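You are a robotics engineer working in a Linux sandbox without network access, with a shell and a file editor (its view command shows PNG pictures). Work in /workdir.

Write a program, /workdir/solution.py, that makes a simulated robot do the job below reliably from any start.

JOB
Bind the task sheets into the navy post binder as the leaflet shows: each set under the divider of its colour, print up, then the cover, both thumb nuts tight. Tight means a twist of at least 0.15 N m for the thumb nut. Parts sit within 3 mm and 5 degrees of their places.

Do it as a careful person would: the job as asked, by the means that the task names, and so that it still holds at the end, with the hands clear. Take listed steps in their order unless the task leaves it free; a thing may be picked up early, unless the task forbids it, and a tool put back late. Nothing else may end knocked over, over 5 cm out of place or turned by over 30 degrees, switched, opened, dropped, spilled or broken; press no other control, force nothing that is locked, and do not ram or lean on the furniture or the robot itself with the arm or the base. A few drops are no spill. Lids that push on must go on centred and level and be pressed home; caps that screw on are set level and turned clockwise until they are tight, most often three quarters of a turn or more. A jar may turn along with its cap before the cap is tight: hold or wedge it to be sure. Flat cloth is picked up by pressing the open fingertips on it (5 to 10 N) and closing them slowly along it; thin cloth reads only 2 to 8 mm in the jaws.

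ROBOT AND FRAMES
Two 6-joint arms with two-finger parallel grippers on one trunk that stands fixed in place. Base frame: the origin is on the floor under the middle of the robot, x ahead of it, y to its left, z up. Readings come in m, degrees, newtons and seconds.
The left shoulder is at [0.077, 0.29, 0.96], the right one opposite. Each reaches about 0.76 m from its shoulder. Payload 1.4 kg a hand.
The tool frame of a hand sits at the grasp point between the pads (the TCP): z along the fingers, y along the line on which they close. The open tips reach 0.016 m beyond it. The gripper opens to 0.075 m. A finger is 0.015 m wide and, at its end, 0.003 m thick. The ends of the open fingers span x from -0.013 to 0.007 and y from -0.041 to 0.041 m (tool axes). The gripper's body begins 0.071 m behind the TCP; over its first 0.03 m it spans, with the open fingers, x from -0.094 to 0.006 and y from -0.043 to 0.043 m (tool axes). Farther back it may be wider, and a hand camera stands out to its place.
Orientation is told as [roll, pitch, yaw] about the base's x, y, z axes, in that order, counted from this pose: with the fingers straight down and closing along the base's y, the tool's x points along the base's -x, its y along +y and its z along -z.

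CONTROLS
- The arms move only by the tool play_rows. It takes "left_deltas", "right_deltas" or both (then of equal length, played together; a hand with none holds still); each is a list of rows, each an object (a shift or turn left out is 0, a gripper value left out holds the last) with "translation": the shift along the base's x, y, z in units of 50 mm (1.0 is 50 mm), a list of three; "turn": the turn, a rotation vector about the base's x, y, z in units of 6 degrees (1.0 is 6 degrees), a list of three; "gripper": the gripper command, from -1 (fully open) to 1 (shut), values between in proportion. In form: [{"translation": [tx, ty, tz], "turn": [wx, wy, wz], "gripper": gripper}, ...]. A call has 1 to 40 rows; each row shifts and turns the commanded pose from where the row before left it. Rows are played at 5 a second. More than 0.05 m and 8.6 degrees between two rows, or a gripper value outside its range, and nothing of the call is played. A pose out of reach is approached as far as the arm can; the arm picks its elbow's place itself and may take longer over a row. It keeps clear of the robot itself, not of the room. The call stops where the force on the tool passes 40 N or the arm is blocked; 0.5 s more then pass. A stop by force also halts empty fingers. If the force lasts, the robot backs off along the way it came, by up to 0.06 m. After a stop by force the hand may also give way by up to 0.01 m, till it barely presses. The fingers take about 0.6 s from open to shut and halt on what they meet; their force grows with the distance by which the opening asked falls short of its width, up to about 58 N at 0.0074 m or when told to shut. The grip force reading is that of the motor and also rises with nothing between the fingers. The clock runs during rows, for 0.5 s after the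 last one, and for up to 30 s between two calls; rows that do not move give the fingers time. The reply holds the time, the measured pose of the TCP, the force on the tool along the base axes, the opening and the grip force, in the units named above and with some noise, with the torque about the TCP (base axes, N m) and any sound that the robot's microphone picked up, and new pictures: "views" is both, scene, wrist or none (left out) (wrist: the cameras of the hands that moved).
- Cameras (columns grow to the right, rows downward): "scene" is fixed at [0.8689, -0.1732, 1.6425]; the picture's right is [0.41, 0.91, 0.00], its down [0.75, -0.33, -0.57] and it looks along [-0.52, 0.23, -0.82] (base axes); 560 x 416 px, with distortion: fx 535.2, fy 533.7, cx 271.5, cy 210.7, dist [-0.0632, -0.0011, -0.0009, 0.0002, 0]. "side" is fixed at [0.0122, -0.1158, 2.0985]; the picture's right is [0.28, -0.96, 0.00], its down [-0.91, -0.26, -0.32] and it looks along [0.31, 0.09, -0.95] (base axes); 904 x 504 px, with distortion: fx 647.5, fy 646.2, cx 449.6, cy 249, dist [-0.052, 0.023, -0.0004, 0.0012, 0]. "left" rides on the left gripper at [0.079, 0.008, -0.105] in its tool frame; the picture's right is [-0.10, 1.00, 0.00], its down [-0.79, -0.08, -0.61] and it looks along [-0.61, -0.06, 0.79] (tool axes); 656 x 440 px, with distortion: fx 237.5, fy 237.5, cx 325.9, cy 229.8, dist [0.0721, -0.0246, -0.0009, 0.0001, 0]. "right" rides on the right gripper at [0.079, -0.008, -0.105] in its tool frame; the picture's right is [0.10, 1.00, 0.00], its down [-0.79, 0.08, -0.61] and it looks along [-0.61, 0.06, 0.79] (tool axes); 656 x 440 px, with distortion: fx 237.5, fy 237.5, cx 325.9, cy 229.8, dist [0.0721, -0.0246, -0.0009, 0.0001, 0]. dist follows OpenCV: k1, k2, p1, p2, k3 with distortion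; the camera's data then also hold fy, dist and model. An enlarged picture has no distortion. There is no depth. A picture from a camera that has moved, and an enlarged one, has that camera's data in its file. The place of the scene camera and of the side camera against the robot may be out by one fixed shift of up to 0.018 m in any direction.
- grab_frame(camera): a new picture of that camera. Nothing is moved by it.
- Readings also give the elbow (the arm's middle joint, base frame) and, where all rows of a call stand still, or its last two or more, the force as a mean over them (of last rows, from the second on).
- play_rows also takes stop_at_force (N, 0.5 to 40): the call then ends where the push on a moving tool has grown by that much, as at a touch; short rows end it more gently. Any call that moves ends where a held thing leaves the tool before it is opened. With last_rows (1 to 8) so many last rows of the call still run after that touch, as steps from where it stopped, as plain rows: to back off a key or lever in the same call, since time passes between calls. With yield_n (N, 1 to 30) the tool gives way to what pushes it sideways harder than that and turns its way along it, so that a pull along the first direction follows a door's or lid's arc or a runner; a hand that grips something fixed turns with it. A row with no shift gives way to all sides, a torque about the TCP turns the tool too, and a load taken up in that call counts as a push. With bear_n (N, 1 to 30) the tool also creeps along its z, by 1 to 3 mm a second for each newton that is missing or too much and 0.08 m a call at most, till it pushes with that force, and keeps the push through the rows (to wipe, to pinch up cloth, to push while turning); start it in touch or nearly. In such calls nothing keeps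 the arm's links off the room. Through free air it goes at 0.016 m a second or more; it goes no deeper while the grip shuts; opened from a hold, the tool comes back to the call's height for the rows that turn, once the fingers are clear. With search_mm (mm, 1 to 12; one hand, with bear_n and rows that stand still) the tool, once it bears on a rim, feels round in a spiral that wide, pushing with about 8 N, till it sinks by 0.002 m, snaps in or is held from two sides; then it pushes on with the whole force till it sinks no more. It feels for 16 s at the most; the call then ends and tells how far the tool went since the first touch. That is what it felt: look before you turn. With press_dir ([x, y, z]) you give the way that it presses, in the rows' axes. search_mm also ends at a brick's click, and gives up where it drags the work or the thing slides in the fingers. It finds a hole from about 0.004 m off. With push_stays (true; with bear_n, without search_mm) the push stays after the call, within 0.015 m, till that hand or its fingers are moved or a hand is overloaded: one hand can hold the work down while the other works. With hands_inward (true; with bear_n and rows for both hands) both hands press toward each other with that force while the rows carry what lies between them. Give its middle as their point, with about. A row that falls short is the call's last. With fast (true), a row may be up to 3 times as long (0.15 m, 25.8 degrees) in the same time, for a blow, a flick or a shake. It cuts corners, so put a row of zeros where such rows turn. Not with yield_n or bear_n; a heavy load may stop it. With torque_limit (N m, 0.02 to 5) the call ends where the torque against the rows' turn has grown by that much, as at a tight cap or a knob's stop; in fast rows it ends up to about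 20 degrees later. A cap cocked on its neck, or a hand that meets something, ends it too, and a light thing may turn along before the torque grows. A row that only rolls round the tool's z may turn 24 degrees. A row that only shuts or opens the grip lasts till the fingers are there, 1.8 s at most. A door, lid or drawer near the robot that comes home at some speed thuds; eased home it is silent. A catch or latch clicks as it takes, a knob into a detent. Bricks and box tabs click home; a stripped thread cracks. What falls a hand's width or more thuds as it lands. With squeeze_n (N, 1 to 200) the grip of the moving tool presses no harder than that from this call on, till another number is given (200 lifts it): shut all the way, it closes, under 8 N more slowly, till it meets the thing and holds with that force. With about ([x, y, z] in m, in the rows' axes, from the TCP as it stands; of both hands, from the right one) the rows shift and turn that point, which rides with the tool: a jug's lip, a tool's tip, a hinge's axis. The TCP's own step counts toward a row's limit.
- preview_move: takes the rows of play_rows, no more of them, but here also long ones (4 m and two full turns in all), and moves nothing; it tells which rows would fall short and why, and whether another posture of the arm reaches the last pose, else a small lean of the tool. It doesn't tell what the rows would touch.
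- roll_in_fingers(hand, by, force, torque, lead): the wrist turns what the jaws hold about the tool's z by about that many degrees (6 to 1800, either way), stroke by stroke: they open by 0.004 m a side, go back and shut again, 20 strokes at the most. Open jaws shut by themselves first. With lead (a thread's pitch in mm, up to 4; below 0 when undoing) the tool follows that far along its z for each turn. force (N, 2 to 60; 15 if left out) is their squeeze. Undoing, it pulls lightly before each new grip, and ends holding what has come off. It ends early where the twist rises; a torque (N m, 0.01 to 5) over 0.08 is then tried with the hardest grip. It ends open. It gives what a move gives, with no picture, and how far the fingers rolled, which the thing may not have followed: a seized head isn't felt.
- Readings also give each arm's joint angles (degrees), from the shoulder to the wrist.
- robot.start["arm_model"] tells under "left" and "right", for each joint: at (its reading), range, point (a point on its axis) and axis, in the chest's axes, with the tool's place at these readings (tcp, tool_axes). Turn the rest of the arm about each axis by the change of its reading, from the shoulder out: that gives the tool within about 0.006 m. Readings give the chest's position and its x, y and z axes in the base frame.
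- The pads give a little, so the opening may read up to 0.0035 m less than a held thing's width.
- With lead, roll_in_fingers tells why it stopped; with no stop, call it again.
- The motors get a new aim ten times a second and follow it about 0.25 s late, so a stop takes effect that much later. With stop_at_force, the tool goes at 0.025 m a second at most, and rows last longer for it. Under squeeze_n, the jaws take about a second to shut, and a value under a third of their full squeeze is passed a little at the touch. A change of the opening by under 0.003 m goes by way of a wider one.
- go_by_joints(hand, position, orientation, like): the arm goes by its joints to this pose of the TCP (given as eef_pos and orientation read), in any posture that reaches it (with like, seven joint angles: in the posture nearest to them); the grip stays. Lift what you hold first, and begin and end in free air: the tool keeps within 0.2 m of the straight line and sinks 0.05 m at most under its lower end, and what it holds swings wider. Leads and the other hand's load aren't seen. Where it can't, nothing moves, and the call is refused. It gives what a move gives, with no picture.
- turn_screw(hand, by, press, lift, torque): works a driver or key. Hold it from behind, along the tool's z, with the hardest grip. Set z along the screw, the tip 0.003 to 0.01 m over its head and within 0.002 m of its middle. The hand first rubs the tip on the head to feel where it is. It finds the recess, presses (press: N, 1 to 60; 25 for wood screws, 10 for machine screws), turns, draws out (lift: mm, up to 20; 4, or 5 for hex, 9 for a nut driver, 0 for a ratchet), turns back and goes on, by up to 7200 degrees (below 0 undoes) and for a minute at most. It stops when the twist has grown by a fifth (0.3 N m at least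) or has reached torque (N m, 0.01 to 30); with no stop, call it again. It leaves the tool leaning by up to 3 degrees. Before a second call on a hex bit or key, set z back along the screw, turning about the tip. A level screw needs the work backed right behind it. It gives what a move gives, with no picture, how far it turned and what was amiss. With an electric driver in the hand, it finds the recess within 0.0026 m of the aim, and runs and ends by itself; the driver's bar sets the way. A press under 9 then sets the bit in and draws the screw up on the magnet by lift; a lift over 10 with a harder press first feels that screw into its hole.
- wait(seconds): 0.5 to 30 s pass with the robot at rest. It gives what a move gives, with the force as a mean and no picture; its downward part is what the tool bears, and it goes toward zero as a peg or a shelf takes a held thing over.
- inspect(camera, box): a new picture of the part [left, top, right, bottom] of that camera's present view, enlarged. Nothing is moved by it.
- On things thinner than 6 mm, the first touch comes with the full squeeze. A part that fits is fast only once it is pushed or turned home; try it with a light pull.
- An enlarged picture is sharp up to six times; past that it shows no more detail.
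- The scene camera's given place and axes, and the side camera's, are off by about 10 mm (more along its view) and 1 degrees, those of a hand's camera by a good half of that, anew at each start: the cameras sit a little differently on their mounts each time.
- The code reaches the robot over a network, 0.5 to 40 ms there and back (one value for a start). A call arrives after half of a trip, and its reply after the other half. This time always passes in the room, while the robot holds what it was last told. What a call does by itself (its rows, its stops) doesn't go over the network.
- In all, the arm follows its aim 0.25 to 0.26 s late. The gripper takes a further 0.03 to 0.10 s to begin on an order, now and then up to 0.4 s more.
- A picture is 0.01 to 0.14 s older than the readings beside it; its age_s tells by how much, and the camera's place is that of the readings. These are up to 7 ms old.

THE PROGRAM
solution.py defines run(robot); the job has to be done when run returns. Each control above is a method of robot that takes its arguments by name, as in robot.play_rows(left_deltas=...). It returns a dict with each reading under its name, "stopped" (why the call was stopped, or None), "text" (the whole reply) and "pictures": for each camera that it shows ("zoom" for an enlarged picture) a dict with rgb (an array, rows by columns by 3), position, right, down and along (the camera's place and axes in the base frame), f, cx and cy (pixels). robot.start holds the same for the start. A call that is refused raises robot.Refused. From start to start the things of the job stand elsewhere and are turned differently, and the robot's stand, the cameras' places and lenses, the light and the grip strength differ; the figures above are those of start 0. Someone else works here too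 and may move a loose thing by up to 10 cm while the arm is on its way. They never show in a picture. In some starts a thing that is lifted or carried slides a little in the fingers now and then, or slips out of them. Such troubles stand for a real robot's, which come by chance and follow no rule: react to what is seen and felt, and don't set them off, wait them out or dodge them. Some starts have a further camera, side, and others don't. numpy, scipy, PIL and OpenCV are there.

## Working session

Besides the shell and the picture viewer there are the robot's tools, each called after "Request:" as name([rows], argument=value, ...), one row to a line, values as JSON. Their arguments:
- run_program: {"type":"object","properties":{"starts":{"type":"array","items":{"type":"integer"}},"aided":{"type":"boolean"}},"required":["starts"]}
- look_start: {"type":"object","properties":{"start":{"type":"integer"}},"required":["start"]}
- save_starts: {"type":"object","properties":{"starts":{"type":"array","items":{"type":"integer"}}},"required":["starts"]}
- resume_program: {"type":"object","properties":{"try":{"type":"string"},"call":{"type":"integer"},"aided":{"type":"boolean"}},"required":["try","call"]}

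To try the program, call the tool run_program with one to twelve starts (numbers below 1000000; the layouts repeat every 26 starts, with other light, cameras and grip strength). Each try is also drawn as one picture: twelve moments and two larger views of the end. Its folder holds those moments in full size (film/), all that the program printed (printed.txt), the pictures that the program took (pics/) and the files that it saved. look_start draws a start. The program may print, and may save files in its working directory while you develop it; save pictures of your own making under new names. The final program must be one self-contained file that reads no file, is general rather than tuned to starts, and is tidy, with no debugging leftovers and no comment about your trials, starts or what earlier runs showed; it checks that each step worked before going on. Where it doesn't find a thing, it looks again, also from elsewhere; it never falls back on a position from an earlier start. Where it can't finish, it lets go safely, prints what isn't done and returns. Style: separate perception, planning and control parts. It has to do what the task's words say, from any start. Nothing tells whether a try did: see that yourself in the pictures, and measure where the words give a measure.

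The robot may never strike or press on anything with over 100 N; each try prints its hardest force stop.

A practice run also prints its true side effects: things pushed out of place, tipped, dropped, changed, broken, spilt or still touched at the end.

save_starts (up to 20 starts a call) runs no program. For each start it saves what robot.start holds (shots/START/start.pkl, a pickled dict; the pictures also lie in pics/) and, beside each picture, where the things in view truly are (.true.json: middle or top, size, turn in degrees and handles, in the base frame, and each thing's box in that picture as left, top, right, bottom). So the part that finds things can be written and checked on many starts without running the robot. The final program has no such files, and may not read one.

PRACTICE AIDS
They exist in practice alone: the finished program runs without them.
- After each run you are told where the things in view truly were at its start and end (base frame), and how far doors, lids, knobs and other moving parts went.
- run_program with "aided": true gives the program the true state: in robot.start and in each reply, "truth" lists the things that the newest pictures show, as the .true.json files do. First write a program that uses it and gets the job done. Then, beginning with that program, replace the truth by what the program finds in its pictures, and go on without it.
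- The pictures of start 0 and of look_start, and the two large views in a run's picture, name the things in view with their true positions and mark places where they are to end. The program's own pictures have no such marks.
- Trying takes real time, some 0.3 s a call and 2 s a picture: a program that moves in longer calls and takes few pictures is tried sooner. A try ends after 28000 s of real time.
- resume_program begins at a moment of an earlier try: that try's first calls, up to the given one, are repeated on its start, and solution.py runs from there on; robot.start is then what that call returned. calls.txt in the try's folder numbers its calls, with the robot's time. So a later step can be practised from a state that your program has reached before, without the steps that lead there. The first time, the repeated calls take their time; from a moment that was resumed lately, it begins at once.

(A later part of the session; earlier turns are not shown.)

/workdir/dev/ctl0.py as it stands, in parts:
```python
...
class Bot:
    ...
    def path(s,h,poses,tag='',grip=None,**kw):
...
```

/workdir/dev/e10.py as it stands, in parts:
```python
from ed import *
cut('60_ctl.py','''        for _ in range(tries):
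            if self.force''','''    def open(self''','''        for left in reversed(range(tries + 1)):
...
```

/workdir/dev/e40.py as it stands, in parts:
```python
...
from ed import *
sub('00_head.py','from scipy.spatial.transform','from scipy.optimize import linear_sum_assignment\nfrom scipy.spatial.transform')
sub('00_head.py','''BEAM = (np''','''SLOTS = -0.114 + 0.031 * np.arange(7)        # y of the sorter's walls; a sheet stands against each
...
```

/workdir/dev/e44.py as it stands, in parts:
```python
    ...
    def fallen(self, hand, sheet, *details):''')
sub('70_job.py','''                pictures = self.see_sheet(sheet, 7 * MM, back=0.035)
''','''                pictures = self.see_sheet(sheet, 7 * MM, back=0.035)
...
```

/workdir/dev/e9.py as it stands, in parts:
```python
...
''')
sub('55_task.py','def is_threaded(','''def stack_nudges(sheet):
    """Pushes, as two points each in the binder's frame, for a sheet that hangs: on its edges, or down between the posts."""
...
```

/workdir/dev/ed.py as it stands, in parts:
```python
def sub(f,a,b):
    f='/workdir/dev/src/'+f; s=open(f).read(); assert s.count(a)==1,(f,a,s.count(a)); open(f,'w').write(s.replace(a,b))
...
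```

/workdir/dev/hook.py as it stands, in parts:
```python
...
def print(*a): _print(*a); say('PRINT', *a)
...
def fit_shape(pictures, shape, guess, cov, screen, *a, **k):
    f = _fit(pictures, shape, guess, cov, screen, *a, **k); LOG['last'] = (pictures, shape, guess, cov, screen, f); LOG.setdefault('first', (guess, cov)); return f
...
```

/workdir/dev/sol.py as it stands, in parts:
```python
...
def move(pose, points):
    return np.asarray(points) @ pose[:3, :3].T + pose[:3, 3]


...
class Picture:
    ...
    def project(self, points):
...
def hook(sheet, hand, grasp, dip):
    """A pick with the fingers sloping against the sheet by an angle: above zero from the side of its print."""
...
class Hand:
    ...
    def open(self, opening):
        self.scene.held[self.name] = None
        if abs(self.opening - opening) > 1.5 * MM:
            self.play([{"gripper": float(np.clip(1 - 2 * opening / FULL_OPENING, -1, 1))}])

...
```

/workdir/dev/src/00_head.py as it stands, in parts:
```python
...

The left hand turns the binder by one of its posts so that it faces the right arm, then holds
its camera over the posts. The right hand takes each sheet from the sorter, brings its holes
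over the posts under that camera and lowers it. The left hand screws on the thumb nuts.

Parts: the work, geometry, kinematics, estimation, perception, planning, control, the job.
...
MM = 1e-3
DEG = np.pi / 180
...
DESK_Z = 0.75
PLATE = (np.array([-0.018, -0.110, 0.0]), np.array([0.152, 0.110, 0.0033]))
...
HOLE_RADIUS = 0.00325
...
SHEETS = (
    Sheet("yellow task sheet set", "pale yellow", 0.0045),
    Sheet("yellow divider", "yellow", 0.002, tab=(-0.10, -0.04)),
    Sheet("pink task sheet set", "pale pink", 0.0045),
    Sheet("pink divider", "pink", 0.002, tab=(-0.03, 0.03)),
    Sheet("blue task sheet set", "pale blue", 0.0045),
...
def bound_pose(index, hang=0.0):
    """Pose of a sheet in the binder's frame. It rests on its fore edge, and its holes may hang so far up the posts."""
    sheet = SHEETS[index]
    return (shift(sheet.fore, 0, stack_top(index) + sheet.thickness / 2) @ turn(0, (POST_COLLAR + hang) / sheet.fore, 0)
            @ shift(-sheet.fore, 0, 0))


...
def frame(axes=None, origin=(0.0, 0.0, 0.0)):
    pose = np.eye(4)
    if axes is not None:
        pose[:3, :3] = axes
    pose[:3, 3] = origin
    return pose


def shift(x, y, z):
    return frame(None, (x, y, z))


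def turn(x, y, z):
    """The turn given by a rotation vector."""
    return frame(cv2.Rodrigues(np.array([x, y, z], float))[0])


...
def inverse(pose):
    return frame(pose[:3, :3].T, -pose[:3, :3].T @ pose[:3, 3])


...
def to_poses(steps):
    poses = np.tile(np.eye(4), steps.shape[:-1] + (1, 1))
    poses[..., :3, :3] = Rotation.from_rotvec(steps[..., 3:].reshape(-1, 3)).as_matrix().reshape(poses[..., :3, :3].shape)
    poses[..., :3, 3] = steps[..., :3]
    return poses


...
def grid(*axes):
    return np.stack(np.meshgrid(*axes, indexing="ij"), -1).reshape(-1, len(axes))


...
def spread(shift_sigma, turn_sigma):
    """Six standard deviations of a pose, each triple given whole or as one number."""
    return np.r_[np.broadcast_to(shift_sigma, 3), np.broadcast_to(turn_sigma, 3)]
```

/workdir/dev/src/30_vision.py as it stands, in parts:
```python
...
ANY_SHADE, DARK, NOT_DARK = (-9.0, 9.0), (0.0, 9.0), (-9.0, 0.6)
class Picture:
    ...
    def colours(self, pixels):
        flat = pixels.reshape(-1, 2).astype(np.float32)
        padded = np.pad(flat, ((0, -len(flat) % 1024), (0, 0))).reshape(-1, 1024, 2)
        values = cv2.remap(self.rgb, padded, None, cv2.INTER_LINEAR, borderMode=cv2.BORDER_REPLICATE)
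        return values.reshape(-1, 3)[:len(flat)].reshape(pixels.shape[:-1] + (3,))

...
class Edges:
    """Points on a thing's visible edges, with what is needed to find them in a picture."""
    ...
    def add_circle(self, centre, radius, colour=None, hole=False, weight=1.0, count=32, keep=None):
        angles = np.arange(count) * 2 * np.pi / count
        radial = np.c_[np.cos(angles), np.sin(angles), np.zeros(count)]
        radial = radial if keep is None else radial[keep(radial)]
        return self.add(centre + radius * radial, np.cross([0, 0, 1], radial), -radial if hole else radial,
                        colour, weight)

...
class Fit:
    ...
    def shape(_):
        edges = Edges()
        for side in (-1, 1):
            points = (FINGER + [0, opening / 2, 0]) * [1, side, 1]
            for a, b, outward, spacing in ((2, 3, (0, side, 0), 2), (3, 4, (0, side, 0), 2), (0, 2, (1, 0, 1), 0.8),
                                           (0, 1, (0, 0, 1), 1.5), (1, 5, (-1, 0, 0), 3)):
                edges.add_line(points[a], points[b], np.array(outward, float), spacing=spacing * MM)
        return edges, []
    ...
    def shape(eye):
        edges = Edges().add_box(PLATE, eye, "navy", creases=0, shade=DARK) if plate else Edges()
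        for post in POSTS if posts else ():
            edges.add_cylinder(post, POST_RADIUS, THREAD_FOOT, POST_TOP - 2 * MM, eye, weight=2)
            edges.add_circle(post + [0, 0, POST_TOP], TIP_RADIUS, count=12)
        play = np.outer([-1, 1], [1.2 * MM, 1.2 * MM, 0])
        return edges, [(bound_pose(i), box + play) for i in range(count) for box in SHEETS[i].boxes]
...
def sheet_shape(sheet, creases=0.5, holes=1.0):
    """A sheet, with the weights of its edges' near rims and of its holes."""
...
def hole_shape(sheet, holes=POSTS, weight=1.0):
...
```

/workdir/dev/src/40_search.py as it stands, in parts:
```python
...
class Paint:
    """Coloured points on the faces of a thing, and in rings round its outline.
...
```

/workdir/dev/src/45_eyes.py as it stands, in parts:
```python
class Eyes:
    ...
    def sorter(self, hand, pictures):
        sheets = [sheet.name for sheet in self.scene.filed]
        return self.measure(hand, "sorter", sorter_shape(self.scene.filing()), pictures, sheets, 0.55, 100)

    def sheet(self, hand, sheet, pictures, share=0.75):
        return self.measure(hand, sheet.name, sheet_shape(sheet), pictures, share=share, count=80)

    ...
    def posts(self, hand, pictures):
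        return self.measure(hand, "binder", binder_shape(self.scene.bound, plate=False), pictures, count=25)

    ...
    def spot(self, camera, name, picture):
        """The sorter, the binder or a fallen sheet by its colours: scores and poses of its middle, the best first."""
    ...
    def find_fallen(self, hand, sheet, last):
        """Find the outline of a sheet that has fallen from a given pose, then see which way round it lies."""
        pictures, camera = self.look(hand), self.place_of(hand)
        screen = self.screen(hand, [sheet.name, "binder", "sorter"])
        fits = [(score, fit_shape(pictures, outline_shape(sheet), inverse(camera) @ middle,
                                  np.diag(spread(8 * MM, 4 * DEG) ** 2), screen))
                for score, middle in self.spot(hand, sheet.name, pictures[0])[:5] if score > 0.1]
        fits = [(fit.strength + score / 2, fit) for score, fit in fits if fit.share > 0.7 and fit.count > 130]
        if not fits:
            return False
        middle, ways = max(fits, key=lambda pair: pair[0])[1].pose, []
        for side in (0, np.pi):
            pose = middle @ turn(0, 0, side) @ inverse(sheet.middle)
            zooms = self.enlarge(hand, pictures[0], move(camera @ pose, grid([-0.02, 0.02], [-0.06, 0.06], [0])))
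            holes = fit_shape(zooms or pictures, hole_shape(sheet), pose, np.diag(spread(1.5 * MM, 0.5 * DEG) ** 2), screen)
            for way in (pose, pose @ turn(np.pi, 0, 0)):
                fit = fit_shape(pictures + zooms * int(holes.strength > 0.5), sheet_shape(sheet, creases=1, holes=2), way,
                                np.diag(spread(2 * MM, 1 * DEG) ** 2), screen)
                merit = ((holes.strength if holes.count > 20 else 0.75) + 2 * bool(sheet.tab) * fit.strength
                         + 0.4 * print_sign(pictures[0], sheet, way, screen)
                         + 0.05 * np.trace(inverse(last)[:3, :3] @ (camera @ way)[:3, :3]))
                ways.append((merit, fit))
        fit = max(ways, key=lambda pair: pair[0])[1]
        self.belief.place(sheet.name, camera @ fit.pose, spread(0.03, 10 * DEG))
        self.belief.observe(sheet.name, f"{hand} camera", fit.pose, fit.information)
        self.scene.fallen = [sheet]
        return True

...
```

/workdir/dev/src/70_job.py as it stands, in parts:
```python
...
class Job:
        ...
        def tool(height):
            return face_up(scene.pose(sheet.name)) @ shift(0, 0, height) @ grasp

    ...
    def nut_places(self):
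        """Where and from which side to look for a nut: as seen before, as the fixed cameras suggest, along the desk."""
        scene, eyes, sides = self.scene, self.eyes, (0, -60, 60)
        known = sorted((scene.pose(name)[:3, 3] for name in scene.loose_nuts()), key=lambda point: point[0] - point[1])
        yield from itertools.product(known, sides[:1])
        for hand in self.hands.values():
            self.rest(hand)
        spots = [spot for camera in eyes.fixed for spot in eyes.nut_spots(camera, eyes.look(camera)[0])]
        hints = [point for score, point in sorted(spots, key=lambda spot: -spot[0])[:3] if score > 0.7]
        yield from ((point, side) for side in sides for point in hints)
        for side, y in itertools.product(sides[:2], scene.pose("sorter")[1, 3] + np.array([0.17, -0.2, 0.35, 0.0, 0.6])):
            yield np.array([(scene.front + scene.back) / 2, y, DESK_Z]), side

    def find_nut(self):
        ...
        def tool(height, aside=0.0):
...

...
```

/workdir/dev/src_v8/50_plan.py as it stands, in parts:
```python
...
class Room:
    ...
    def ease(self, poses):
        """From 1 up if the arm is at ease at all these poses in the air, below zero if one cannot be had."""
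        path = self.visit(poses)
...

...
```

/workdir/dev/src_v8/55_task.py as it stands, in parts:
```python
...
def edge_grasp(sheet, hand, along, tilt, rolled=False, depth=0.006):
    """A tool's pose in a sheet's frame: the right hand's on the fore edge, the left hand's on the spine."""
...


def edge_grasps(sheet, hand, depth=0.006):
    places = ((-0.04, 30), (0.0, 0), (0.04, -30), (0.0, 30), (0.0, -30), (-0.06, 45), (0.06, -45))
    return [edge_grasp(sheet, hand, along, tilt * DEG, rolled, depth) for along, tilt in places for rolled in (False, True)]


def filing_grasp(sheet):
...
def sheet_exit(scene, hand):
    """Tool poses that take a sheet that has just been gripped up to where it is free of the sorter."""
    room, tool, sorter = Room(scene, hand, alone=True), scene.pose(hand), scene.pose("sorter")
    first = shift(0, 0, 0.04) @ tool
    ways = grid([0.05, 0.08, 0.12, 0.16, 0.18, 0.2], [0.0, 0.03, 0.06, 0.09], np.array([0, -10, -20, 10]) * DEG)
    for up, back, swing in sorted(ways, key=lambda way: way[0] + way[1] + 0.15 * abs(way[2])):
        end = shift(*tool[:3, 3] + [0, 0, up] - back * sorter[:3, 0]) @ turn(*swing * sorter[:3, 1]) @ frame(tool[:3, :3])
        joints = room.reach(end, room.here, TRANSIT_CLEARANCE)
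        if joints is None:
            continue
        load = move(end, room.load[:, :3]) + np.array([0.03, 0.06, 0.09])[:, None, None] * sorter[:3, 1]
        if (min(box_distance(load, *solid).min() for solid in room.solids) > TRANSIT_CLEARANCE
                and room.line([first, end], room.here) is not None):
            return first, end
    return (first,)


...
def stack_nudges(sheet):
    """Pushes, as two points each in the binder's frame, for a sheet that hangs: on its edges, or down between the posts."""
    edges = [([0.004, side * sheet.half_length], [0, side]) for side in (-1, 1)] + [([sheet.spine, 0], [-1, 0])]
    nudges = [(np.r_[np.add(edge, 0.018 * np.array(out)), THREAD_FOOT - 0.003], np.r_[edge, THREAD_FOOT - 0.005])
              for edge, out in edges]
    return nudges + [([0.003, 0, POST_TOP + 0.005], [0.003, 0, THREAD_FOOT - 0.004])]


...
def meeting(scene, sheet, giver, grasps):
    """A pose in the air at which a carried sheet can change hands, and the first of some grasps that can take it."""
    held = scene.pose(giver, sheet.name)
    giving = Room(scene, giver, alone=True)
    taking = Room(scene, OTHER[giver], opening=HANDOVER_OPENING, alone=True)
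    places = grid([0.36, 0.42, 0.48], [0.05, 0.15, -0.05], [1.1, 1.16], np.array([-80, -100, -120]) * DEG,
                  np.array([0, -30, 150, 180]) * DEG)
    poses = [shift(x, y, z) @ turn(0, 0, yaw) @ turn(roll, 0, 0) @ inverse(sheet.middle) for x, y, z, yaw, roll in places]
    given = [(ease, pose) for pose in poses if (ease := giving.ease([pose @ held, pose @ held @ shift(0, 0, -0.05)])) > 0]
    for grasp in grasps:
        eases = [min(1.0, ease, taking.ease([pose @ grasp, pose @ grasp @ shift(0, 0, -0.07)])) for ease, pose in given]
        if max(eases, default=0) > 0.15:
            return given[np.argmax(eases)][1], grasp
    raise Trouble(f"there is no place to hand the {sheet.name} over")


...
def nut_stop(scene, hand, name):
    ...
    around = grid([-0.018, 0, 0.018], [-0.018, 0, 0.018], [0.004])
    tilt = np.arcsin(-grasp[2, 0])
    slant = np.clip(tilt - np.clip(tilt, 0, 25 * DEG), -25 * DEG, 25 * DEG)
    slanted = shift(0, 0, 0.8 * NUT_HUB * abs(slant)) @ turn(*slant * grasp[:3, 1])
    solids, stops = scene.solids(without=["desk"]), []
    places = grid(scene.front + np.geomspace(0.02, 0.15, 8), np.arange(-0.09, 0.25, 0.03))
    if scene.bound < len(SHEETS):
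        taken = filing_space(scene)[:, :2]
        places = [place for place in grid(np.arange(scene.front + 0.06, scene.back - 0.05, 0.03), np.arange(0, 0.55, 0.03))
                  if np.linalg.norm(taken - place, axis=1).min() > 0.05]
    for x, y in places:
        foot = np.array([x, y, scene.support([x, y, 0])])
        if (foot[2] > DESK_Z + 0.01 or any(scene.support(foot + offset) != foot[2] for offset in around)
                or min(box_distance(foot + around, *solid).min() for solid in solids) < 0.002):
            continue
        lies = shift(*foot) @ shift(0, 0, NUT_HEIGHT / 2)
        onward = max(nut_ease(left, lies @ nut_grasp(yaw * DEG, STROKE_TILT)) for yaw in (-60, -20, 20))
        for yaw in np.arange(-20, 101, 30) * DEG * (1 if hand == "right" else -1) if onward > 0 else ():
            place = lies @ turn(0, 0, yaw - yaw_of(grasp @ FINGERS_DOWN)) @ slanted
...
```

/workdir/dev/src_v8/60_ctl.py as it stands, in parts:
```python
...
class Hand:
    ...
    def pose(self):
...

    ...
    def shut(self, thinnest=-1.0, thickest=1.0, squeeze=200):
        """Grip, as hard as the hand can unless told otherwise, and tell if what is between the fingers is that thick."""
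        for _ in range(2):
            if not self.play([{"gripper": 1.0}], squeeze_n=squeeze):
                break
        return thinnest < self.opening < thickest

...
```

```bash
cd /workdir/dev; sed -n 120,233p src/40_search.py; sed -n 305,350p src/30_vision.py; sed -n 112,128p src/50_plan.py; grep -n "class Picture" -A8 src/*.py; grep -n "pixels" src/*.py hook.py | head -40
```

```text
        starts = [best[i % len(best)][2] for i in range(150)]
        best += [reading(start @ to_pose(scale * sigmas * rng.normal(size=6))) for start in starts]
        best = sorted(best, key=lambda found: -found[0])[:10]
    return best[0][:2]


def binder_paint(count):
    """The binder with so many sheets in it, about the middle of its plate."""
    back = inverse(PLATE_MIDDLE)
    parts = [(back, PLATE, "navy")] + [(back @ bound_pose(i), SHEETS[i].body, SHEETS[i].colour) for i in range(count)][-1:]
    return Paint(parts, [(move(back, PLATE), 0.012, "wood", 0.6)], spacing=0.025)


def sheet_paint(sheet):
    """A sheet about its middle."""
    box = move(inverse(sheet.middle), sheet.body)
    rings = [(box, side * margin, sheet.colour, weight) for side, weight in ((-1, 1), (1, -0.7)) for margin in (0.003, 0.01)]
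    return Paint([(np.eye(4), box, sheet.colour)], rings, spacing=0.05)


def desk_poses(xs, ys, yaws):
    return [on_desk(x, y, yaw * DEG) for x, y, yaw in grid(xs, ys, yaws)]


def poses_at_sorter():
    """In the sorter's frame, poses of the middle of a sheet that leans on it, stands in it or lies on top."""
    xs, ys, poses = np.arange(-0.09, 0.1, 0.03), np.arange(-0.2, 0.21, 0.025), []
    for x, y, slope, (yaw, half) in itertools.product(xs, ys, np.arange(30, 151, 20) * DEG, ((0, 0.105), (90, 0.074))):
        poses.append(shift(x, y, 0.004 + half * np.sin(slope)) @ turn(slope, 0, 0) @ turn(0, 0, yaw * DEG))
    poses += [shift(x, y, 0.08) @ turn(np.pi / 2, 0, 0) @ turn(0, 0, np.pi / 2) for x, y in grid(xs, np.arange(-0.13, 0.1, 0.006))]
    return poses + [shift(x, y, 0.165) @ turn(0, 0, yaw) for x, y, yaw in grid(xs, ys, np.arange(0, 180, 30) * DEG)]


def print_sign(picture, sheet, pose, screen):
    """From -1 to 1: whether a sheet's face shows sharp marks, or none, as it should at a pose in the camera's frame."""
    xs, ys = np.arange(sheet.spine + 0.024, sheet.fore - 0.024, MM), np.arange(-0.098, 0.098, MM)
    seen = move(pose, grid(xs, ys, [0.0]))
    pixels = picture.project(seen)
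    shown = (picture.contains(pixels) & ~screen.hides(seen)).reshape(len(xs), len(ys))
    shown = cv2.erode(shown.astype(np.uint8), np.ones((15, 15), np.uint8)) > 0
    light = np.log(picture.colours(pixels).mean(1) + 12).reshape(shown.shape)
    marks = np.abs(cv2.GaussianBlur(light, (0, 0), 1) - cv2.GaussianBlur(light, (0, 0), 3)) > 0.1
    facing = unit(inverse(pose)[:3, 3])[2]
    return np.clip(2 * facing, -1, 1) * (1.0 if (marks & shown).sum() > 60 else -shown.mean() ** 2)


def from_above(picture, camera, xs, ys, height):
    """A picture laid flat on a level plane: its colours, and the plane's points in the camera's frame."""
    seen = move(inverse(camera), grid(xs, ys, [height])).reshape(len(xs), len(ys), 3)
    pixels = picture.project(seen)
    return picture.colours(pixels), seen, picture.contains(pixels) & (seen[..., 2] > 0.05)


def spot_nuts(picture, camera, screen, reach, near=None):
    """Scores and places, the likeliest first, of steel discs with a hole, and of any steel spot near a given point."""
    cell, height = 1.25 * MM, DESK_Z + NUT_HEIGHT + 0.002
    xs, ys = (np.arange(low, high, cell) for low, high in zip(*reach))
    colours, seen, inside = from_above(picture, camera, xs, ys, height)
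    colours = cv2.GaussianBlur(colours, (0, 0), 0.7)
    look = np.dstack([2.5 * picture.tint(colours), np.log(colours.mean(2) + 12)]).astype(np.float32)

    def ring(radius):
        angles = np.arange(12) * np.pi / 6
        return [np.roll(look, tuple(np.rint(radius / cell * np.array([np.cos(a), np.sin(a)])).astype(int)), (0, 1))
                for a in angles]

    def differ(a, b):
        return np.linalg.norm(a - b, axis=-1)

    face = ring(0.0068)
    mean = np.mean(face, 0)
    uneven = np.mean([differ(sample, mean) for sample in face], 0)
    hole = differ(look, mean)
    rim = np.mean([np.tanh(differ(outer, inner) / 0.35) for outer, inner in zip(ring(0.016), face)], 0)
    steel = np.exp(-0.5 * np.square(mean[..., :2] / 2.5 - TINTS["steel"][:2]).sum(-1) / 0.15 ** 2)
    bored = hole ** 2 / (hole ** 2 + (1.5 * uneven + 0.1) ** 2)
    if near is not None:
        bored = np.maximum(bored, 0.9 * np.exp(-(np.hypot(xs[:, None] - near[0], ys - near[1]) / 0.05) ** 4))
    score = (inside * steel * rim * bored).astype(np.float32)
    peaks = np.argwhere((score > 0.2) & (score == cv2.dilate(score, np.ones((25, 25)))))
    if len(peaks):
        peaks = peaks[~screen.hides(seen[tuple(peaks.T)])]
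    spots = [(score[i, j], np.array([xs[i], ys[j], height - NUT_HEIGHT / 2])) for i, j in peaks]
    return sorted(spots, key=lambda spot: -spot[0])


def fit_loose_nut(pictures, camera, screen, point, floor):
    """The best fit of a nut, in any of the ways in which it may lie, whose bore or middle shows at a point."""
    postures = [(np.eye(4), NUT_HEIGHT / 2, 0.0), (turn(np.pi, 0, 0), NUT_HEIGHT / 2, 0.04)]
    for tilt, count, height in ((17, 4, 0.009), (41, 12, 0.010)):
        postures += [(turn(0, 0, 2 * np.pi * i / count) @ turn(0, tilt * DEG, 0), height, 0.04) for i in range(count)]
    eye, spot, fits = camera[:3, 3], point + [0, 0, NUT_HEIGHT / 2], []
    for posture, height, handicap in postures:
        axis = posture[:3, 2] * np.sign(posture[2, 2])
        offset = axis * NUT_HEIGHT / 2 * np.clip(2 * axis @ unit(eye - spot) - 0.4, 0.2, 1)
        pose = shift(*eye + (spot - eye) * (floor + height + offset[2] - eye[2]) / (spot[2] - eye[2]) - offset) @ posture
        fit = fit_shape(pictures, nut_shape, inverse(camera) @ pose,
                        np.diag(spread(4 * MM, (6 * DEG, 6 * DEG, 0)) ** 2), screen)
        bore_shows = fit.count > 60 and abs(unit(inverse(fit.pose)[:3, 3])[2]) > 0.3
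        fits.append((fit.share * bore_shows - handicap, fit))
    return max(fits, key=lambda pair: pair[0])


def desk_span(picture, camera, screen, middle):
    """x of the near and of the far end of the bare desk on either side of a given x; None where it is not seen."""
    xs, ys = np.arange(0.1, 0.8, 0.005), np.arange(-0.04, 0.54, 0.005)
    colours, seen, known = from_above(picture, camera, xs, ys, DESK_Z)
    known &= ~screen.hides(seen.reshape(-1, 3)).reshape(known.shape)
    other = (known & (picture.likeness(colours, TINTS["wood"]) < 0.3)).astype(np.float32)
    near = xs[(xs < middle - 0.04) & (other.sum(1) > 0.5 * known.sum(1) + 5)]
    far = xs[(xs > middle + 0.04) & (cv2.blur(other, (17, 9)) > 0.55).any(1)]
    return near.max() if len(near) else None, far.min() if len(far) else None


    """A sheet, with the weights of its edges' near rims and of its holes."""
    def shape(eye):
        edges = hole_shape(sheet, weight=holes)(eye)[0]
        for box in sheet.boxes:
            edges.add_box(box, eye, sheet.colour, creases=creases)
        return edges, [(np.eye(4), box) for box in sheet.boxes]
    return shape


def outline_shape(sheet):
    """A sheet's body about its middle, the same whichever way round it lies."""
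    box = move(inverse(sheet.middle), sheet.body)
    return lambda eye: (Edges().add_box(box, eye, sheet.colour, creases=1), [(np.eye(4), box)])


def hole_shape(sheet, holes=POSTS, weight=1.0):
    def shape(eye):
        edges = Edges()
        for hole in holes:
            edges.add_circle(hole + [0, 0, np.sign(eye[2]) * sheet.thickness / 2], HOLE_RADIUS, hole=True, weight=weight)
        return edges, []
    return shape


def bound_shape(index, hang=0.0):
    """The top sheet in the binder. Its near edges are left out, as they merge with those of the sheets below."""
    sheet, binder = SHEETS[index], inverse(bound_pose(index, hang))
    cover = sheet is SHEETS[-1]

    def shape(eye):
        edges = Edges()
        for box in sheet.boxes:
            rim = corners(box)[[1, 5, 7, 3]]
            for start, end in zip(rim, np.roll(rim, -1, 0)):
                outward = np.cross(unit(end - start), [0, 0, 1])
                if (eye - start) @ outward < 0:
                    edges.add_line(start, end, outward + [0, 0, 1], sheet.colour, shade=ANY_SHADE if cover else NOT_DARK)
        for post in POSTS:
            edges.add_circle(post + [0, 0, sheet.thickness / 2], HOLE_RADIUS, sheet.colour, hole=True, weight=2)
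        if cover:
            edges.add_box(PLATE, eye, "navy", binder, creases=0, shade=DARK)
        return edges, [(np.eye(4), box) for box in sheet.boxes] + [(binder, POST_BOX + post) for post in POSTS]
    return shape


def nut_shape(eye):
            load = (self.arm.forward(joints) @ np.r_[self.load[:, :3].mean(0), 1])[..., :3]
            return (0.15 + load[..., 2] - DESK_Z + 1.5 * np.abs(load[..., 0] - (self.front + self.back) / 2)
                    + 12 * np.maximum(0, 2 * TRANSIT_CLEARANCE - self.clearance(joints)))

        path = np.vstack([np.linspace(a, b, int(np.abs(b - a).max() / (25 * DEG)) + 2)[:-1]
                          for a, b in zip(path, path[1:])] + [path[-1]])
        prices, rng = price(path), np.random.default_rng(0)
        for sigma, i in itertools.product(np.geomspace(9, 3, 10) * DEG, range(1, len(path) - 1)):
            tries = np.vstack([path[i], (2 * path[i] + path[i - 1] + path[i + 1]) / 4 + sigma * rng.normal(size=(20, 6)),
                               path[i] + sigma * rng.normal(size=(20, 6))])
            own = price(tries)
            costs = sum(np.linalg.norm(tries - path[j], axis=1) ** 1.5 * (own + prices[j]) for j in (i - 1, i + 1))
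            for k in np.argsort(costs)[:3]:
                if k == 0 or (free(path[i - 1], tries[k]) and free(tries[k], path[i + 1])):
                    path[i], prices[i] = tries[k], own[k]
                    break
        return path
src/30_vision.py:23:class Picture:
src/30_vision.py-24-    """A hand camera's picture. Points are given in the camera's frame."""
src/30_vision.py-25-
src/30_vision.py-26-    def __init__(self, data, wood=(0.0, 0.0)):
src/30_vision.py-27-        self.focal = np.array([data["f"], data.get("fy", data["f"])])
src/30_vision.py-28-        self.centre = np.array([data["cx"], data["cy"]])
src/30_vision.py-29-        self.distortion = np.array(data.get("dist", np.zeros(5)), float)
src/30_vision.py-30-        self.size = np.array(data["rgb"].shape[1::-1])
src/30_vision.py-31-        self.rgb = data["rgb"].astype(np.float32)
src/30_vision.py:45:    def rays(self, pixels):
src/30_vision.py:47:        flat = cv2.undistortPoints(pixels[:, None].astype(float), matrix, self.distortion)[:, 0]
src/30_vision.py:50:    def contains(self, pixels, border=3):
src/30_vision.py:51:        return ((pixels >= border) & (pixels <= self.size - 1 - border)).all(-1)
src/30_vision.py:53:    def colours(self, pixels):
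src/30_vision.py:54:        flat = pixels.reshape(-1, 2).astype(np.float32)
src/30_vision.py:57:        return values.reshape(-1, 3)[:len(flat)].reshape(pixels.shape[:-1] + (3,))
src/30_vision.py:166:        pixels = picture.project(seen)
src/30_vision.py:167:        keep = (seen[:, 2] > 0.02) & picture.contains(pixels, 5)
src/30_vision.py:170:        points, pixels, self.runs = points[keep], pixels[keep], runs[keep]
src/30_vision.py:171:        self.points, self.pixels, self.weights = points, pixels, weights[keep]
src/30_vision.py:175:        along = unit(picture.project(move(pose, points + 1e-4 * tangents[keep])) - pixels)
src/30_vision.py:177:        normals *= np.sign((normals * (picture.project((seen + 1e-4 * across)[keep]) - pixels)).sum(1))[:, None]
src/30_vision.py:179:        self.jacobian = np.stack([((picture.project(move(pose @ to_pose(step), points)) - pixels) * normals).sum(1)
src/30_vision.py:183:        line = pixels[:, None] + offsets[:, None] * normals[:, None]
src/40_search.py:7:    pixels = picture.project(seen)
src/40_search.py:8:    tints = picture.tint(picture.colours(pixels[picture.contains(pixels) & (seen[:, 2] > 0.05)])) + picture.wood
src/40_search.py:70:        pixels = picture.project(seen)
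src/40_search.py:71:        columns, rows = np.rint(np.clip(pixels, 0, picture.size - 1)).astype(int).transpose(2, 0, 1)
src/40_search.py:72:        shown = (picture.contains(pixels, 1) & (seen[..., 2] > 0.05)
src/40_search.py:110:        pixels = picture.project(move(pose, points))
src/40_search.py:111:        columns, rows = np.moveaxis(np.rint(np.clip(pixels, 0, picture.size - 1)).astype(int), -1, 0)
src/40_search.py:112:        counted = weights * (shown & picture.contains(pixels))
src/40_search.py:157:    pixels = picture.project(seen)
src/40_search.py:158:    shown = (picture.contains(pixels) & ~screen.hides(seen)).reshape(len(xs), len(ys))
src/40_search.py:160:    light = np.log(picture.colours(pixels).mean(1) + 12).reshape(shown.shape)
src/40_search.py:169:    pixels = picture.project(seen)
src/40_search.py:170:    return picture.colours(pixels), seen, picture.contains(pixels) & (seen[..., 2] > 0.05)
src/45_eyes.py:24:        pixels = wide.project(seen)
src/45_eyes.py:25:        middle, half = (pixels.max(0) + pixels.min(0)) / 2, (pixels.max(0) - pixels.min(0)) / 2
hook.py:15:        for u, ff, ss in zip(p.pixels, f, s):
```

```bash
cd /workdir/dev; cat > e45.py <<'EOF'
import sys; sys.path.insert(0,'/workdir/dev')
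from ed import *
sub('00_head.py','''The left hand turns the binder by one of its posts so that it faces the right arm, then holds
its camera over the posts. The right hand takes each sheet from the sorter, brings its holes
over the posts under that camera and lowers it. The left hand screws on the thumb nuts.
''','''The sheets stand spine down in the sorter and are told apart by their colours. The left hand
turns the binder by one of its posts so that it faces the right arm, then holds its camera over
the posts. The right hand takes each sheet from the sorter, brings its holes over the posts under
that camera and lowers it. The left hand screws on the thumb nuts until they stop its wrist.
Every step is checked in a picture or by the grip; what has slid or fallen is found and taken anew.
''')
sub('00_head.py','''    poses = np.tile(np.eye(4), steps.shape[:-1] + (1, 1))
    poses[..., :3, :3] = Rotation.from_rotvec(steps[..., 3:].reshape(-1, 3)).as_matrix().reshape(poses[..., :3, :3].shape)
''','''    count = steps.shape[:-1]
    poses = np.tile(np.eye(4), count + (1, 1))
    poses[..., :3, :3] = Rotation.from_rotvec(steps[..., 3:].reshape(-1, 3)).as_matrix().reshape(count + (3, 3))
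''')
sub('30_vision.py','''"""A hand camera's picture. Points''','''"""A camera's picture. Points''')
sub('30_vision.py','''        edges = Edges()
        for hole in holes:
            edges.add_circle(hole + [0, 0, np.sign(eye[2]) * sheet.thickness / 2], HOLE_RADIUS, hole=True, weight=weight)
''','''        edges, face = Edges(), np.sign(eye[2]) * sheet.thickness / 2
        for hole in holes:
            edges.add_circle(hole + [0, 0, face], HOLE_RADIUS, hole=True, weight=weight)
''')
sub('30_vision.py','''    cover = sheet is SHEETS[-1]

''','''    cover = sheet is SHEETS[-1]
    shade = ANY_SHADE if cover else NOT_DARK

''')
sub('30_vision.py','sheet.colour, shade=ANY_SHADE if cover else NOT_DARK)','sheet.colour, shade=shade)')
sub('40_search.py','''    parts = [(back, PLATE, "navy")] + [(back @ bound_pose(i), SHEETS[i].body, SHEETS[i].colour) for i in range(count)][-1:]
    return Paint(parts, [''','''    sheets = [(back @ bound_pose(i), SHEETS[i].body, SHEETS[i].colour) for i in range(count)]
    return Paint([(back, PLATE, "navy")] + sheets[-1:], [''')
sub('40_search.py','''    rings = [(box, side * margin, sheet.colour, weight) for side, weight in ((-1, 1), (1, -0.7)) for margin in (0.003, 0.01)]
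''','''    rings = [(box, side * margin, sheet.colour, weight)
             for side, weight in ((-1, 1), (1, -0.7)) for margin in (0.003, 0.01)]
''')
sub('40_search.py','''    poses += [shift(x, y, 0.08) @ turn(np.pi / 2, 0, 0) @ turn(0, 0, np.pi / 2) for x, y in grid(xs, np.arange(-0.13, 0.1, 0.006))]
''','''    standing = turn(np.pi / 2, 0, 0) @ turn(0, 0, np.pi / 2)
    poses += [shift(x, y, 0.08) @ standing for x, y in grid(xs, np.arange(-0.13, 0.1, 0.006))]
''')
sub('40_search.py','''        pose = shift(*eye + (spot - eye) * (floor + height + offset[2] - eye[2]) / (spot[2] - eye[2]) - offset) @ posture
        fit = fit_shape(pictures, nut_shape, inverse(camera) @ pose,
''','''        middle = eye + (spot - eye) * (floor + height + offset[2] - eye[2]) / (spot[2] - eye[2]) - offset
        fit = fit_shape(pictures, nut_shape, inverse(camera) @ shift(*middle) @ posture,
''')
sub('45_eyes.py','''            holes = fit_shape(zooms or pictures, hole_shape(sheet), pose, np.diag(spread(1.5 * MM, 0.5 * DEG) ** 2), screen)
''','''            holes = fit_shape(zooms or pictures, hole_shape(sheet), pose,
                              np.diag(spread(1.5 * MM, 0.5 * DEG) ** 2), screen)
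''')
sub('45_eyes.py','''                fit = fit_shape(pictures + zooms * int(holes.strength > 0.5), sheet_shape(sheet, creases=1, holes=2), way,
                                np.diag(''','''                fit = fit_shape(pictures + zooms * int(holes.strength > 0.5), sheet_shape(sheet, creases=1, holes=2),
                                way, np.diag(''')
sub('50_plan.py','''            tries = np.vstack([path[i], (2 * path[i] + path[i - 1] + path[i + 1]) / 4 + sigma * rng.normal(size=(20, 6)),
                               path[i] + sigma * rng.normal(size=(20, 6))])
''','''            smooth = (2 * path[i] + path[i - 1] + path[i + 1]) / 4
            tries = np.vstack([path[i]] + [base + sigma * rng.normal(size=(20, 6)) for base in (smooth, path[i])])
''')
sub('55_task.py','''    return [edge_grasp(sheet, hand, along, tilt * DEG, rolled, depth) for along, tilt in places for rolled in (False, True)]
''','''    return [edge_grasp(sheet, hand, along, tilt * DEG, rolled, depth)
            for along, tilt in places for rolled in (False, True)]
''')
sub('55_task.py','''        end = shift(*tool[:3, 3] + [0, 0, up] - back * sorter[:3, 0]) @ turn(*swing * sorter[:3, 1]) @ frame(tool[:3, :3])
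''','''        axes = turn(*swing * sorter[:3, 1])[:3, :3] @ tool[:3, :3]
        end = frame(axes, tool[:3, 3] + [0, 0, up] - back * sorter[:3, 0])
''')
sub('55_task.py','''    """Pushes, as two points each in the binder's frame, for a sheet that hangs: on its edges, or down between the posts."""
''','''    """Pushes for a sheet that hangs, each as two points in the binder's frame: on its edges, then between the posts."""
''')
sub('55_task.py','''    poses = [shift(x, y, z) @ turn(0, 0, yaw) @ turn(roll, 0, 0) @ inverse(sheet.middle) for x, y, z, yaw, roll in places]
    given = [(ease, pose) for pose in poses if (ease := giving.ease([pose @ held, pose @ held @ shift(0, 0, -0.05)])) > 0]
''','''    poses = [shift(x, y, z) @ turn(0, 0, yaw) @ turn(roll, 0, 0) @ inverse(sheet.middle)
             for x, y, z, yaw, roll in places]
    given = [(ease, pose) for pose in poses
             if (ease := giving.ease([pose @ held, pose @ held @ shift(0, 0, -0.05)])) > 0]
''')
sub('55_task.py','''        places = [place for place in grid(np.arange(scene.front + 0.06, scene.back - 0.05, 0.03), np.arange(0, 0.55, 0.03))
                  if np.linalg.norm(taken - place, axis=1).min() > 0.05]
''','''        places = grid(np.arange(scene.front + 0.06, scene.back - 0.05, 0.03), np.arange(0, 0.55, 0.03))
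        places = [place for place in places if np.linalg.norm(taken - place, axis=1).min() > 0.05]
''')
sub('60_ctl.py','''"""Grip, as hard as the hand can unless told otherwise, and tell if what is between the fingers is that thick."""''','''"""Grip, by default as hard as the hand can, and tell if what is between the fingers is that thick."""''')
sub('70_job.py','''        for side, y in itertools.product(sides[:2], scene.pose("sorter")[1, 3] + np.array([0.17, -0.2, 0.35, 0.0, 0.6])):
            yield np.array([(scene.front + scene.back) / 2, y, DESK_Z]), side
''','''        for side, y in itertools.product(sides[:2], (0.17, -0.2, 0.35, 0.0, 0.6)):
            yield np.array([(scene.front + scene.back) / 2, scene.pose("sorter")[1, 3] + y, DESK_Z]), side
''')
EOF
python3 e45.py; awk 'length>120{print FILENAME":"FNR": "$0}' src/*.py; python3 build.py hook.py; python3 unused.py; cat hook.py; sed -n 150,200p src/30_vision.py
```

```text
{'pixels'}
# ---- development only ----
import sys, os, pickle, time
np.set_printoptions(linewidth=200, suppress=True, precision=2)
def fmt(T): s = to_step(T); return np.r_[s[:3] * 1e3, s[3:] / DEG].round(1)
LOG = dict(n=0, truth={}, calls=0, clock=0.0, depth=0)
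_print = print
def say(*a):
    with open('log.txt', 'a') as f: _print(f"{LOG['calls']:4d} {LOG['clock']:6.1f} " + ' ' * LOG['depth'], *a, file=f)
def print(*a): _print(*a); say('PRINT', *a)
def overlay(pic, shape, pose, screen):
    im = (255 * (pic.rgb[..., ::-1] / 255.) ** (1 / 1.3)).astype(np.uint8).copy()
    p = Probe(pic, shape, pose, screen, 6)
    if p.count:
        f, s = p.nearest(np.zeros(p.count), 1.2)
        for u, ff, ss in zip(p.pixels, f, s):
            cv2.circle(im, tuple((u * 16).astype(int)), 9, (0, 255, 0) if abs(ff) < 1.2 and ss > 0.06 else (0, 0, 255), -1, cv2.LINE_AA, 4)
    return im
_fit, _measure = fit_shape, Eyes.measure
def fit_shape(pictures, shape, guess, cov, screen, *a, **k):
    f = _fit(pictures, shape, guess, cov, screen, *a, **k); LOG['last'] = (pictures, shape, guess, cov, screen, f); LOG.setdefault('first', (guess, cov)); return f
def pack(pictures): return [dict(rgb=p.rgb.astype(np.uint8), f=p.focal[0], fy=p.focal[1], cx=p.centre[0], cy=p.centre[1], dist=p.distortion) for p in pictures]
def state_of(scene):
    return (scene.__dict__ | {'belief': None, 'filed': [s.name for s in scene.filed], 'fallen': [s.name for s in scene.fallen]}, scene.belief.__dict__ | {'arms': None})
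def measure(self, hand, name, *a, **k):
    LOG.pop('first', None); before = self.scene.pose(name, hand + ' camera'); state = pickle.dumps(state_of(self.scene))
    seen = _measure(self, hand, name, *a, **k); pictures, shape, guess, cov, screen, f = LOG['last']; n = LOG['n'] = LOG['n'] + 1
    say(f'm{n} {hand} {name}: {bool(seen)} {f.share:.2f} {f.strength:.2f} {f.count} d', fmt(inverse(before) @ f.pose))
    os.makedirs('m', exist_ok=True)
    cv2.imwrite(f'm/{n}.jpg', np.hstack([np.pad(overlay(p, shape, f.pose, screen), ((0, 80), (0, 0), (0, 0)))[:440] for p in pictures]), [1, 85])
    if not seen or KEEP_ALL:
        pickle.dump(dict(hand=hand, name=name, pics=pack(pictures), wood=pictures[0].wood, guess=LOG['first'][0], cov=LOG['first'][1], screen=(screen.boxes, screen.centres, screen.radii), pose=f.pose, seen=seen, share=f.share, state=state), open(f'm/{n}.pkl', 'wb'))
    return seen
Eyes.measure = measure
KEEP_ALL = False
LIMIT = 1500
class Spy:
    def __init__(s, robot): s.robot = robot; s.start = robot.start; s.Refused = robot.Refused; s.note(robot.start)
    def note(s, r):
        LOG['clock'] = r.get('clock', LOG['clock']); LOG['reply'] = r if 'left_eef_pos' in r else LOG.get('reply')
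        for t in r.get('truth') or []: LOG['truth'].setdefault(t['name'], []).append(t)
    def __getattr__(s, k):
        def call(**a):
            r = getattr(s.robot, k)(**a); LOG['calls'] += 1; s.note(r)
            if LOG['clock'] > LIMIT: raise RuntimeError('limit')
            if r.get('stopped'): say('STOP', k, r['stopped'][:200])
            if r.get('sound'): say('SOUND', r['sound'])
            return r
        return call
def short(x): return list(x.values()) if isinstance(x, dict) else (x.hand, fmt(x.grasp).tolist(), round(x.opening, 3)) if isinstance(x, Pick) else tuple(map(short, x)) if isinstance(x, tuple) else round(float(x), 3) if isinstance(x, float) else 'pic' if isinstance(x, Picture) else getattr(x, 'name', None) or (np.round(x, 3).tolist() if isinstance(x, np.ndarray) and x.size <= 3 else '.' if isinstance(x, (np.ndarray, list)) else x)
def trace(cls, name, after=None):
    f = getattr(cls, name)
    def g(self, *a, **k):
        say('>', name, *map(short, a)); LOG['depth'] += 1
        try:
            r = f(self, *a, **k)
            if r is not None or after: say('=', short(r), after(self, *a) if after else '')
            return r
        except Trouble as t: say('!', t); raise
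        finally: LOG['depth'] -= 1
    g.__name__ = name; setattr(cls, name, g)
for _n in [n for n in vars(Job) if not n.startswith('_') and n not in 'do persist rest undone hole_miss nut_miss steer see_binder see_held_nut see_sheet see_screwed_nut'.split()]: trace(Job, _n)
for _n in 'find_sorter find_binder hint top_sheet slots'.split(): trace(Eyes, _n)
_find_nuts = Eyes.find_nuts
def find_nuts(self, *a, **k):
    for n in _find_nuts(self, *a, **k): say('found', n, fmt(self.scene.pose(n))[:3], 'tilt', round(np.arccos(self.scene.pose(n)[2, 2]) / DEG)); yield n
Eyes.find_nuts = find_nuts
trace(Eyes, 'desk')
def true_now(name): t = LOG['truth'].get(name, [{}])[-1]; return [t.get(k) for k in ('centre', 'yaw', 'tilt')]
trace(Eyes, 'find_fallen', lambda e, h, s, _: f"{fmt(e.scene.pose(s.name) @ s.middle)} true {true_now(s.name)}")
_spot = Eyes.spot
def spot(self, camera, name, picture):
    r = _spot(self, camera, name, picture); say('spot', camera, name, round(r[0][0], 2), fmt(r[0][1]))
    if name in SHEET_NAMED:
        os.makedirs('m', exist_ok=True); pickle.dump(dict(camera=camera, name=name, pic=pack([picture])[0], wood=picture.wood, state=pickle.dumps(state_of(self.scene)), true=true_now(name), got=r[0]), open(f"m/spot{LOG['calls']}.pkl", 'wb'))
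    return r
Eyes.spot = spot
trace(Hand, 'shut', lambda h, *a: f'{h.name} {h.opening * 1e3:.1f} F {h.force:.0f}')
_hole_miss, _nut_miss = Job.hole_miss, Job.nut_miss
def hole_miss(self, sheet): m = _hole_miss(self, sheet); say('holes', (m * 1e3).round(1).tolist(), 'F', LOG['reply']['right_ft_force']); return m
def nut_miss(self, name, post): m = _nut_miss(self, name, post); say('nut', (m * 1e3).round(1), 'F', LOG['reply']['left_ft_force'], 'T', LOG['reply']['left_wrist_torque']); return m
Job.hole_miss, Job.nut_miss = hole_miss, nut_miss
def snapshot(job, name):
    os.makedirs('snap', exist_ok=True)
    if not os.path.exists('snap/start.pkl'): pickle.dump(dict(job.eyes.robot.start), open('snap/start.pkl', 'wb'))
    pickle.dump((*state_of(job.scene), job.eyes.wood, {h: x.command for h, x in job.hands.items()}, LOG['calls'], LOG['n'], {k: v for k, v in job.__dict__.items() if k not in 'scene belief eyes hands left right'.split()}), open(f"snap/{LOG['calls']}.pkl", 'wb')); say('snap', name)
def restore(robot, folder, call):
    sc, b, wood, hands, LOG['calls'], LOG['n'], more = pickle.load(open(f'{folder}/snap/{call}.pkl', 'rb')); now = robot.start; robot.start = pickle.load(open(f'{folder}/snap/start.pkl', 'rb')); job = Job(robot)
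    job.belief.__dict__.update({k: v for k, v in b.items() if k != 'arms'}); job.scene.__dict__.update({k: v for k, v in sc.items() if k != 'belief'}); job.scene.filed = [s for s in SHEETS if s.name in sc['filed']]; job.scene.fallen = [s for s in SHEETS if s.name in sc.get('fallen', ())]; job.eyes.wood = wood; job.__dict__.update(more)
    job.scene.slots = job.scene.slots or dict(zip(SHEET_NAMED, [3, 0, 1, 6, 5, 2, 4]))
    for h, c in hands.items(): job.hands[h].command = c
    if 'left_eef_pos' in now: job.belief.take_readings(now)
    return job
def snapping(cls, name):
    f = getattr(cls, name)
    def g(self, *a, **k): snapshot(self, name); return f(self, *a, **k)
    g.__name__ = name; setattr(cls, name, g)
for _n in 'bind_sheet fasten tighten seat_nut finish find_sheet prop_sheet lift_sheet hand_over'.split(): snapping(Job, _n)
_run = run
def run(robot):
    try: _run(Spy(robot))
    except Exception:
        import traceback; say(traceback.format_exc()); _print(traceback.format_exc().splitlines()[-1])
    _print('calls', LOG['calls'], 'clock', LOG['clock'])
            ranges = np.minimum(ranges, np.where((inside > 0) & (along + half > 0), along - half, np.inf).min(1))
        return ranges

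    def hides(self, points, own_boxes=()):
        return self.free_range(unit(points), own_boxes) < np.linalg.norm(points, axis=1)


class Probe:
    """The colours across each visible edge point of a thing at a guessed pose, in one picture."""

    def __init__(self, picture, shape, pose, screen, reach):
        edges, boxes = shape(inverse(pose)[:3, 3])
        points, tangents, outward, tints, shades, weights, runs = edges.arrays()
        seen = move(pose, points)
        across = unit(np.cross(seen, tangents @ pose[:3, :3].T))
        across *= np.sign((across * (outward @ pose[:3, :3].T)).sum(1))[:, None]
        pixels = picture.project(seen)
        keep = (seen[:, 2] > 0.02) & picture.contains(pixels, 5)
        beside = seen + 0.4 * MM * across - 0.6 * MM * unit(seen)
        keep[keep] = ~screen.hides(beside[keep], [(pose @ at, box) for at, box in boxes])
        points, pixels, self.runs = points[keep], pixels[keep], runs[keep]
        self.points, self.pixels, self.weights = points, pixels, weights[keep]
        self.count = len(points)
        if not self.count:
            return
        along = unit(picture.project(move(pose, points + 1e-4 * tangents[keep])) - pixels)
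        normals = along[:, ::-1] * [1, -1]
        normals *= np.sign((normals * (picture.project((seen + 1e-4 * across)[keep]) - pixels)).sum(1))[:, None]
        self.normals = normals
        self.jacobian = np.stack([((picture.project(move(pose @ to_pose(step), points)) - pixels) * normals).sum(1)
                                  for step in 1e-5 * np.eye(6)], 1) / 1e-5
        self.reach = reach
        offsets = np.arange(-reach - 3, reach + 4)
        line = pixels[:, None] + offsets[:, None] * normals[:, None]
        colours = np.mean([picture.colours(line + s * along[:, None]) for s in (-1.2, 0, 1.2)], 0)
        slope = gaussian_filter1d(colours, 0.9, axis=1, order=1)
        self.slope = np.linalg.norm(slope, axis=2)[:, 3:-3]
        contrast = np.linalg.norm(slope / (gaussian_filter1d(colours, 2.0, axis=1) + 25), axis=2)[:, 3:-3]
        like = picture.likeness(gaussian_filter1d(colours, 0.7, axis=1), tints[keep][:, None])
        fitting = np.where(tints[keep][:, 2:] > 1, 0.6,
                           0.2 + 0.4 * like[:, 1:-5] + 0.4 * np.clip(2 * (like[:, 1:-5] - like[:, 5:-1]), -0.4, 1))
        peak = self.slope >= np.maximum(np.roll(self.slope, 1, 1), np.roll(self.slope, -1, 1))
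        peak &= picture.contains(line[:, 3:-3], 1)
        shade = np.log((colours[:, 5:-1].sum(2) + 20) / (colours[:, 1:-5].sum(2) + 20))
        peak &= (shades[keep, :1] < shade) & (shade < shades[keep, 1:])
        peak[:, [0, -1]] = False
        self.peaks = peak * fitting * contrast ** 2 / (contrast ** 2 + 0.06 ** 2)

    def nearest(self, expected, window):
        """For each point the best edge near the expected offset: its offset and its strength."""
        offsets = np.arange(-self.reach, self.reach + 1)
```

```bash
cd /workdir/dev; cat > e46.py <<'EOF'
import sys; sys.path.insert(0,'/workdir/dev')
from ed import *
sub('30_vision.py','self.points, self.pixels, self.weights = points, pixels, weights[keep]','self.points, self.weights = points, weights[keep]')
s=open('/workdir/dev/hook.py').read().replace('zip(p.pixels, f, s)','zip(pic.project(move(pose, p.points)), f, s)'); open('/workdir/dev/hook.py','w').write(s)
EOF
python3 e46.py; python3 build.py hook.py; python3 unused.py; export OMP_NUM_THREADS=1 OPENBLAS_NUM_THREADS=1; python3 -c "
import sys; sys.path.insert(0,'/workdir'); import solution; print('ok')"; python3 -m pyflakes sol.py 2>&1 | head; cp -r src src_v9
```

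```text
set()
ok
python3.13: No module named pyflakes
```

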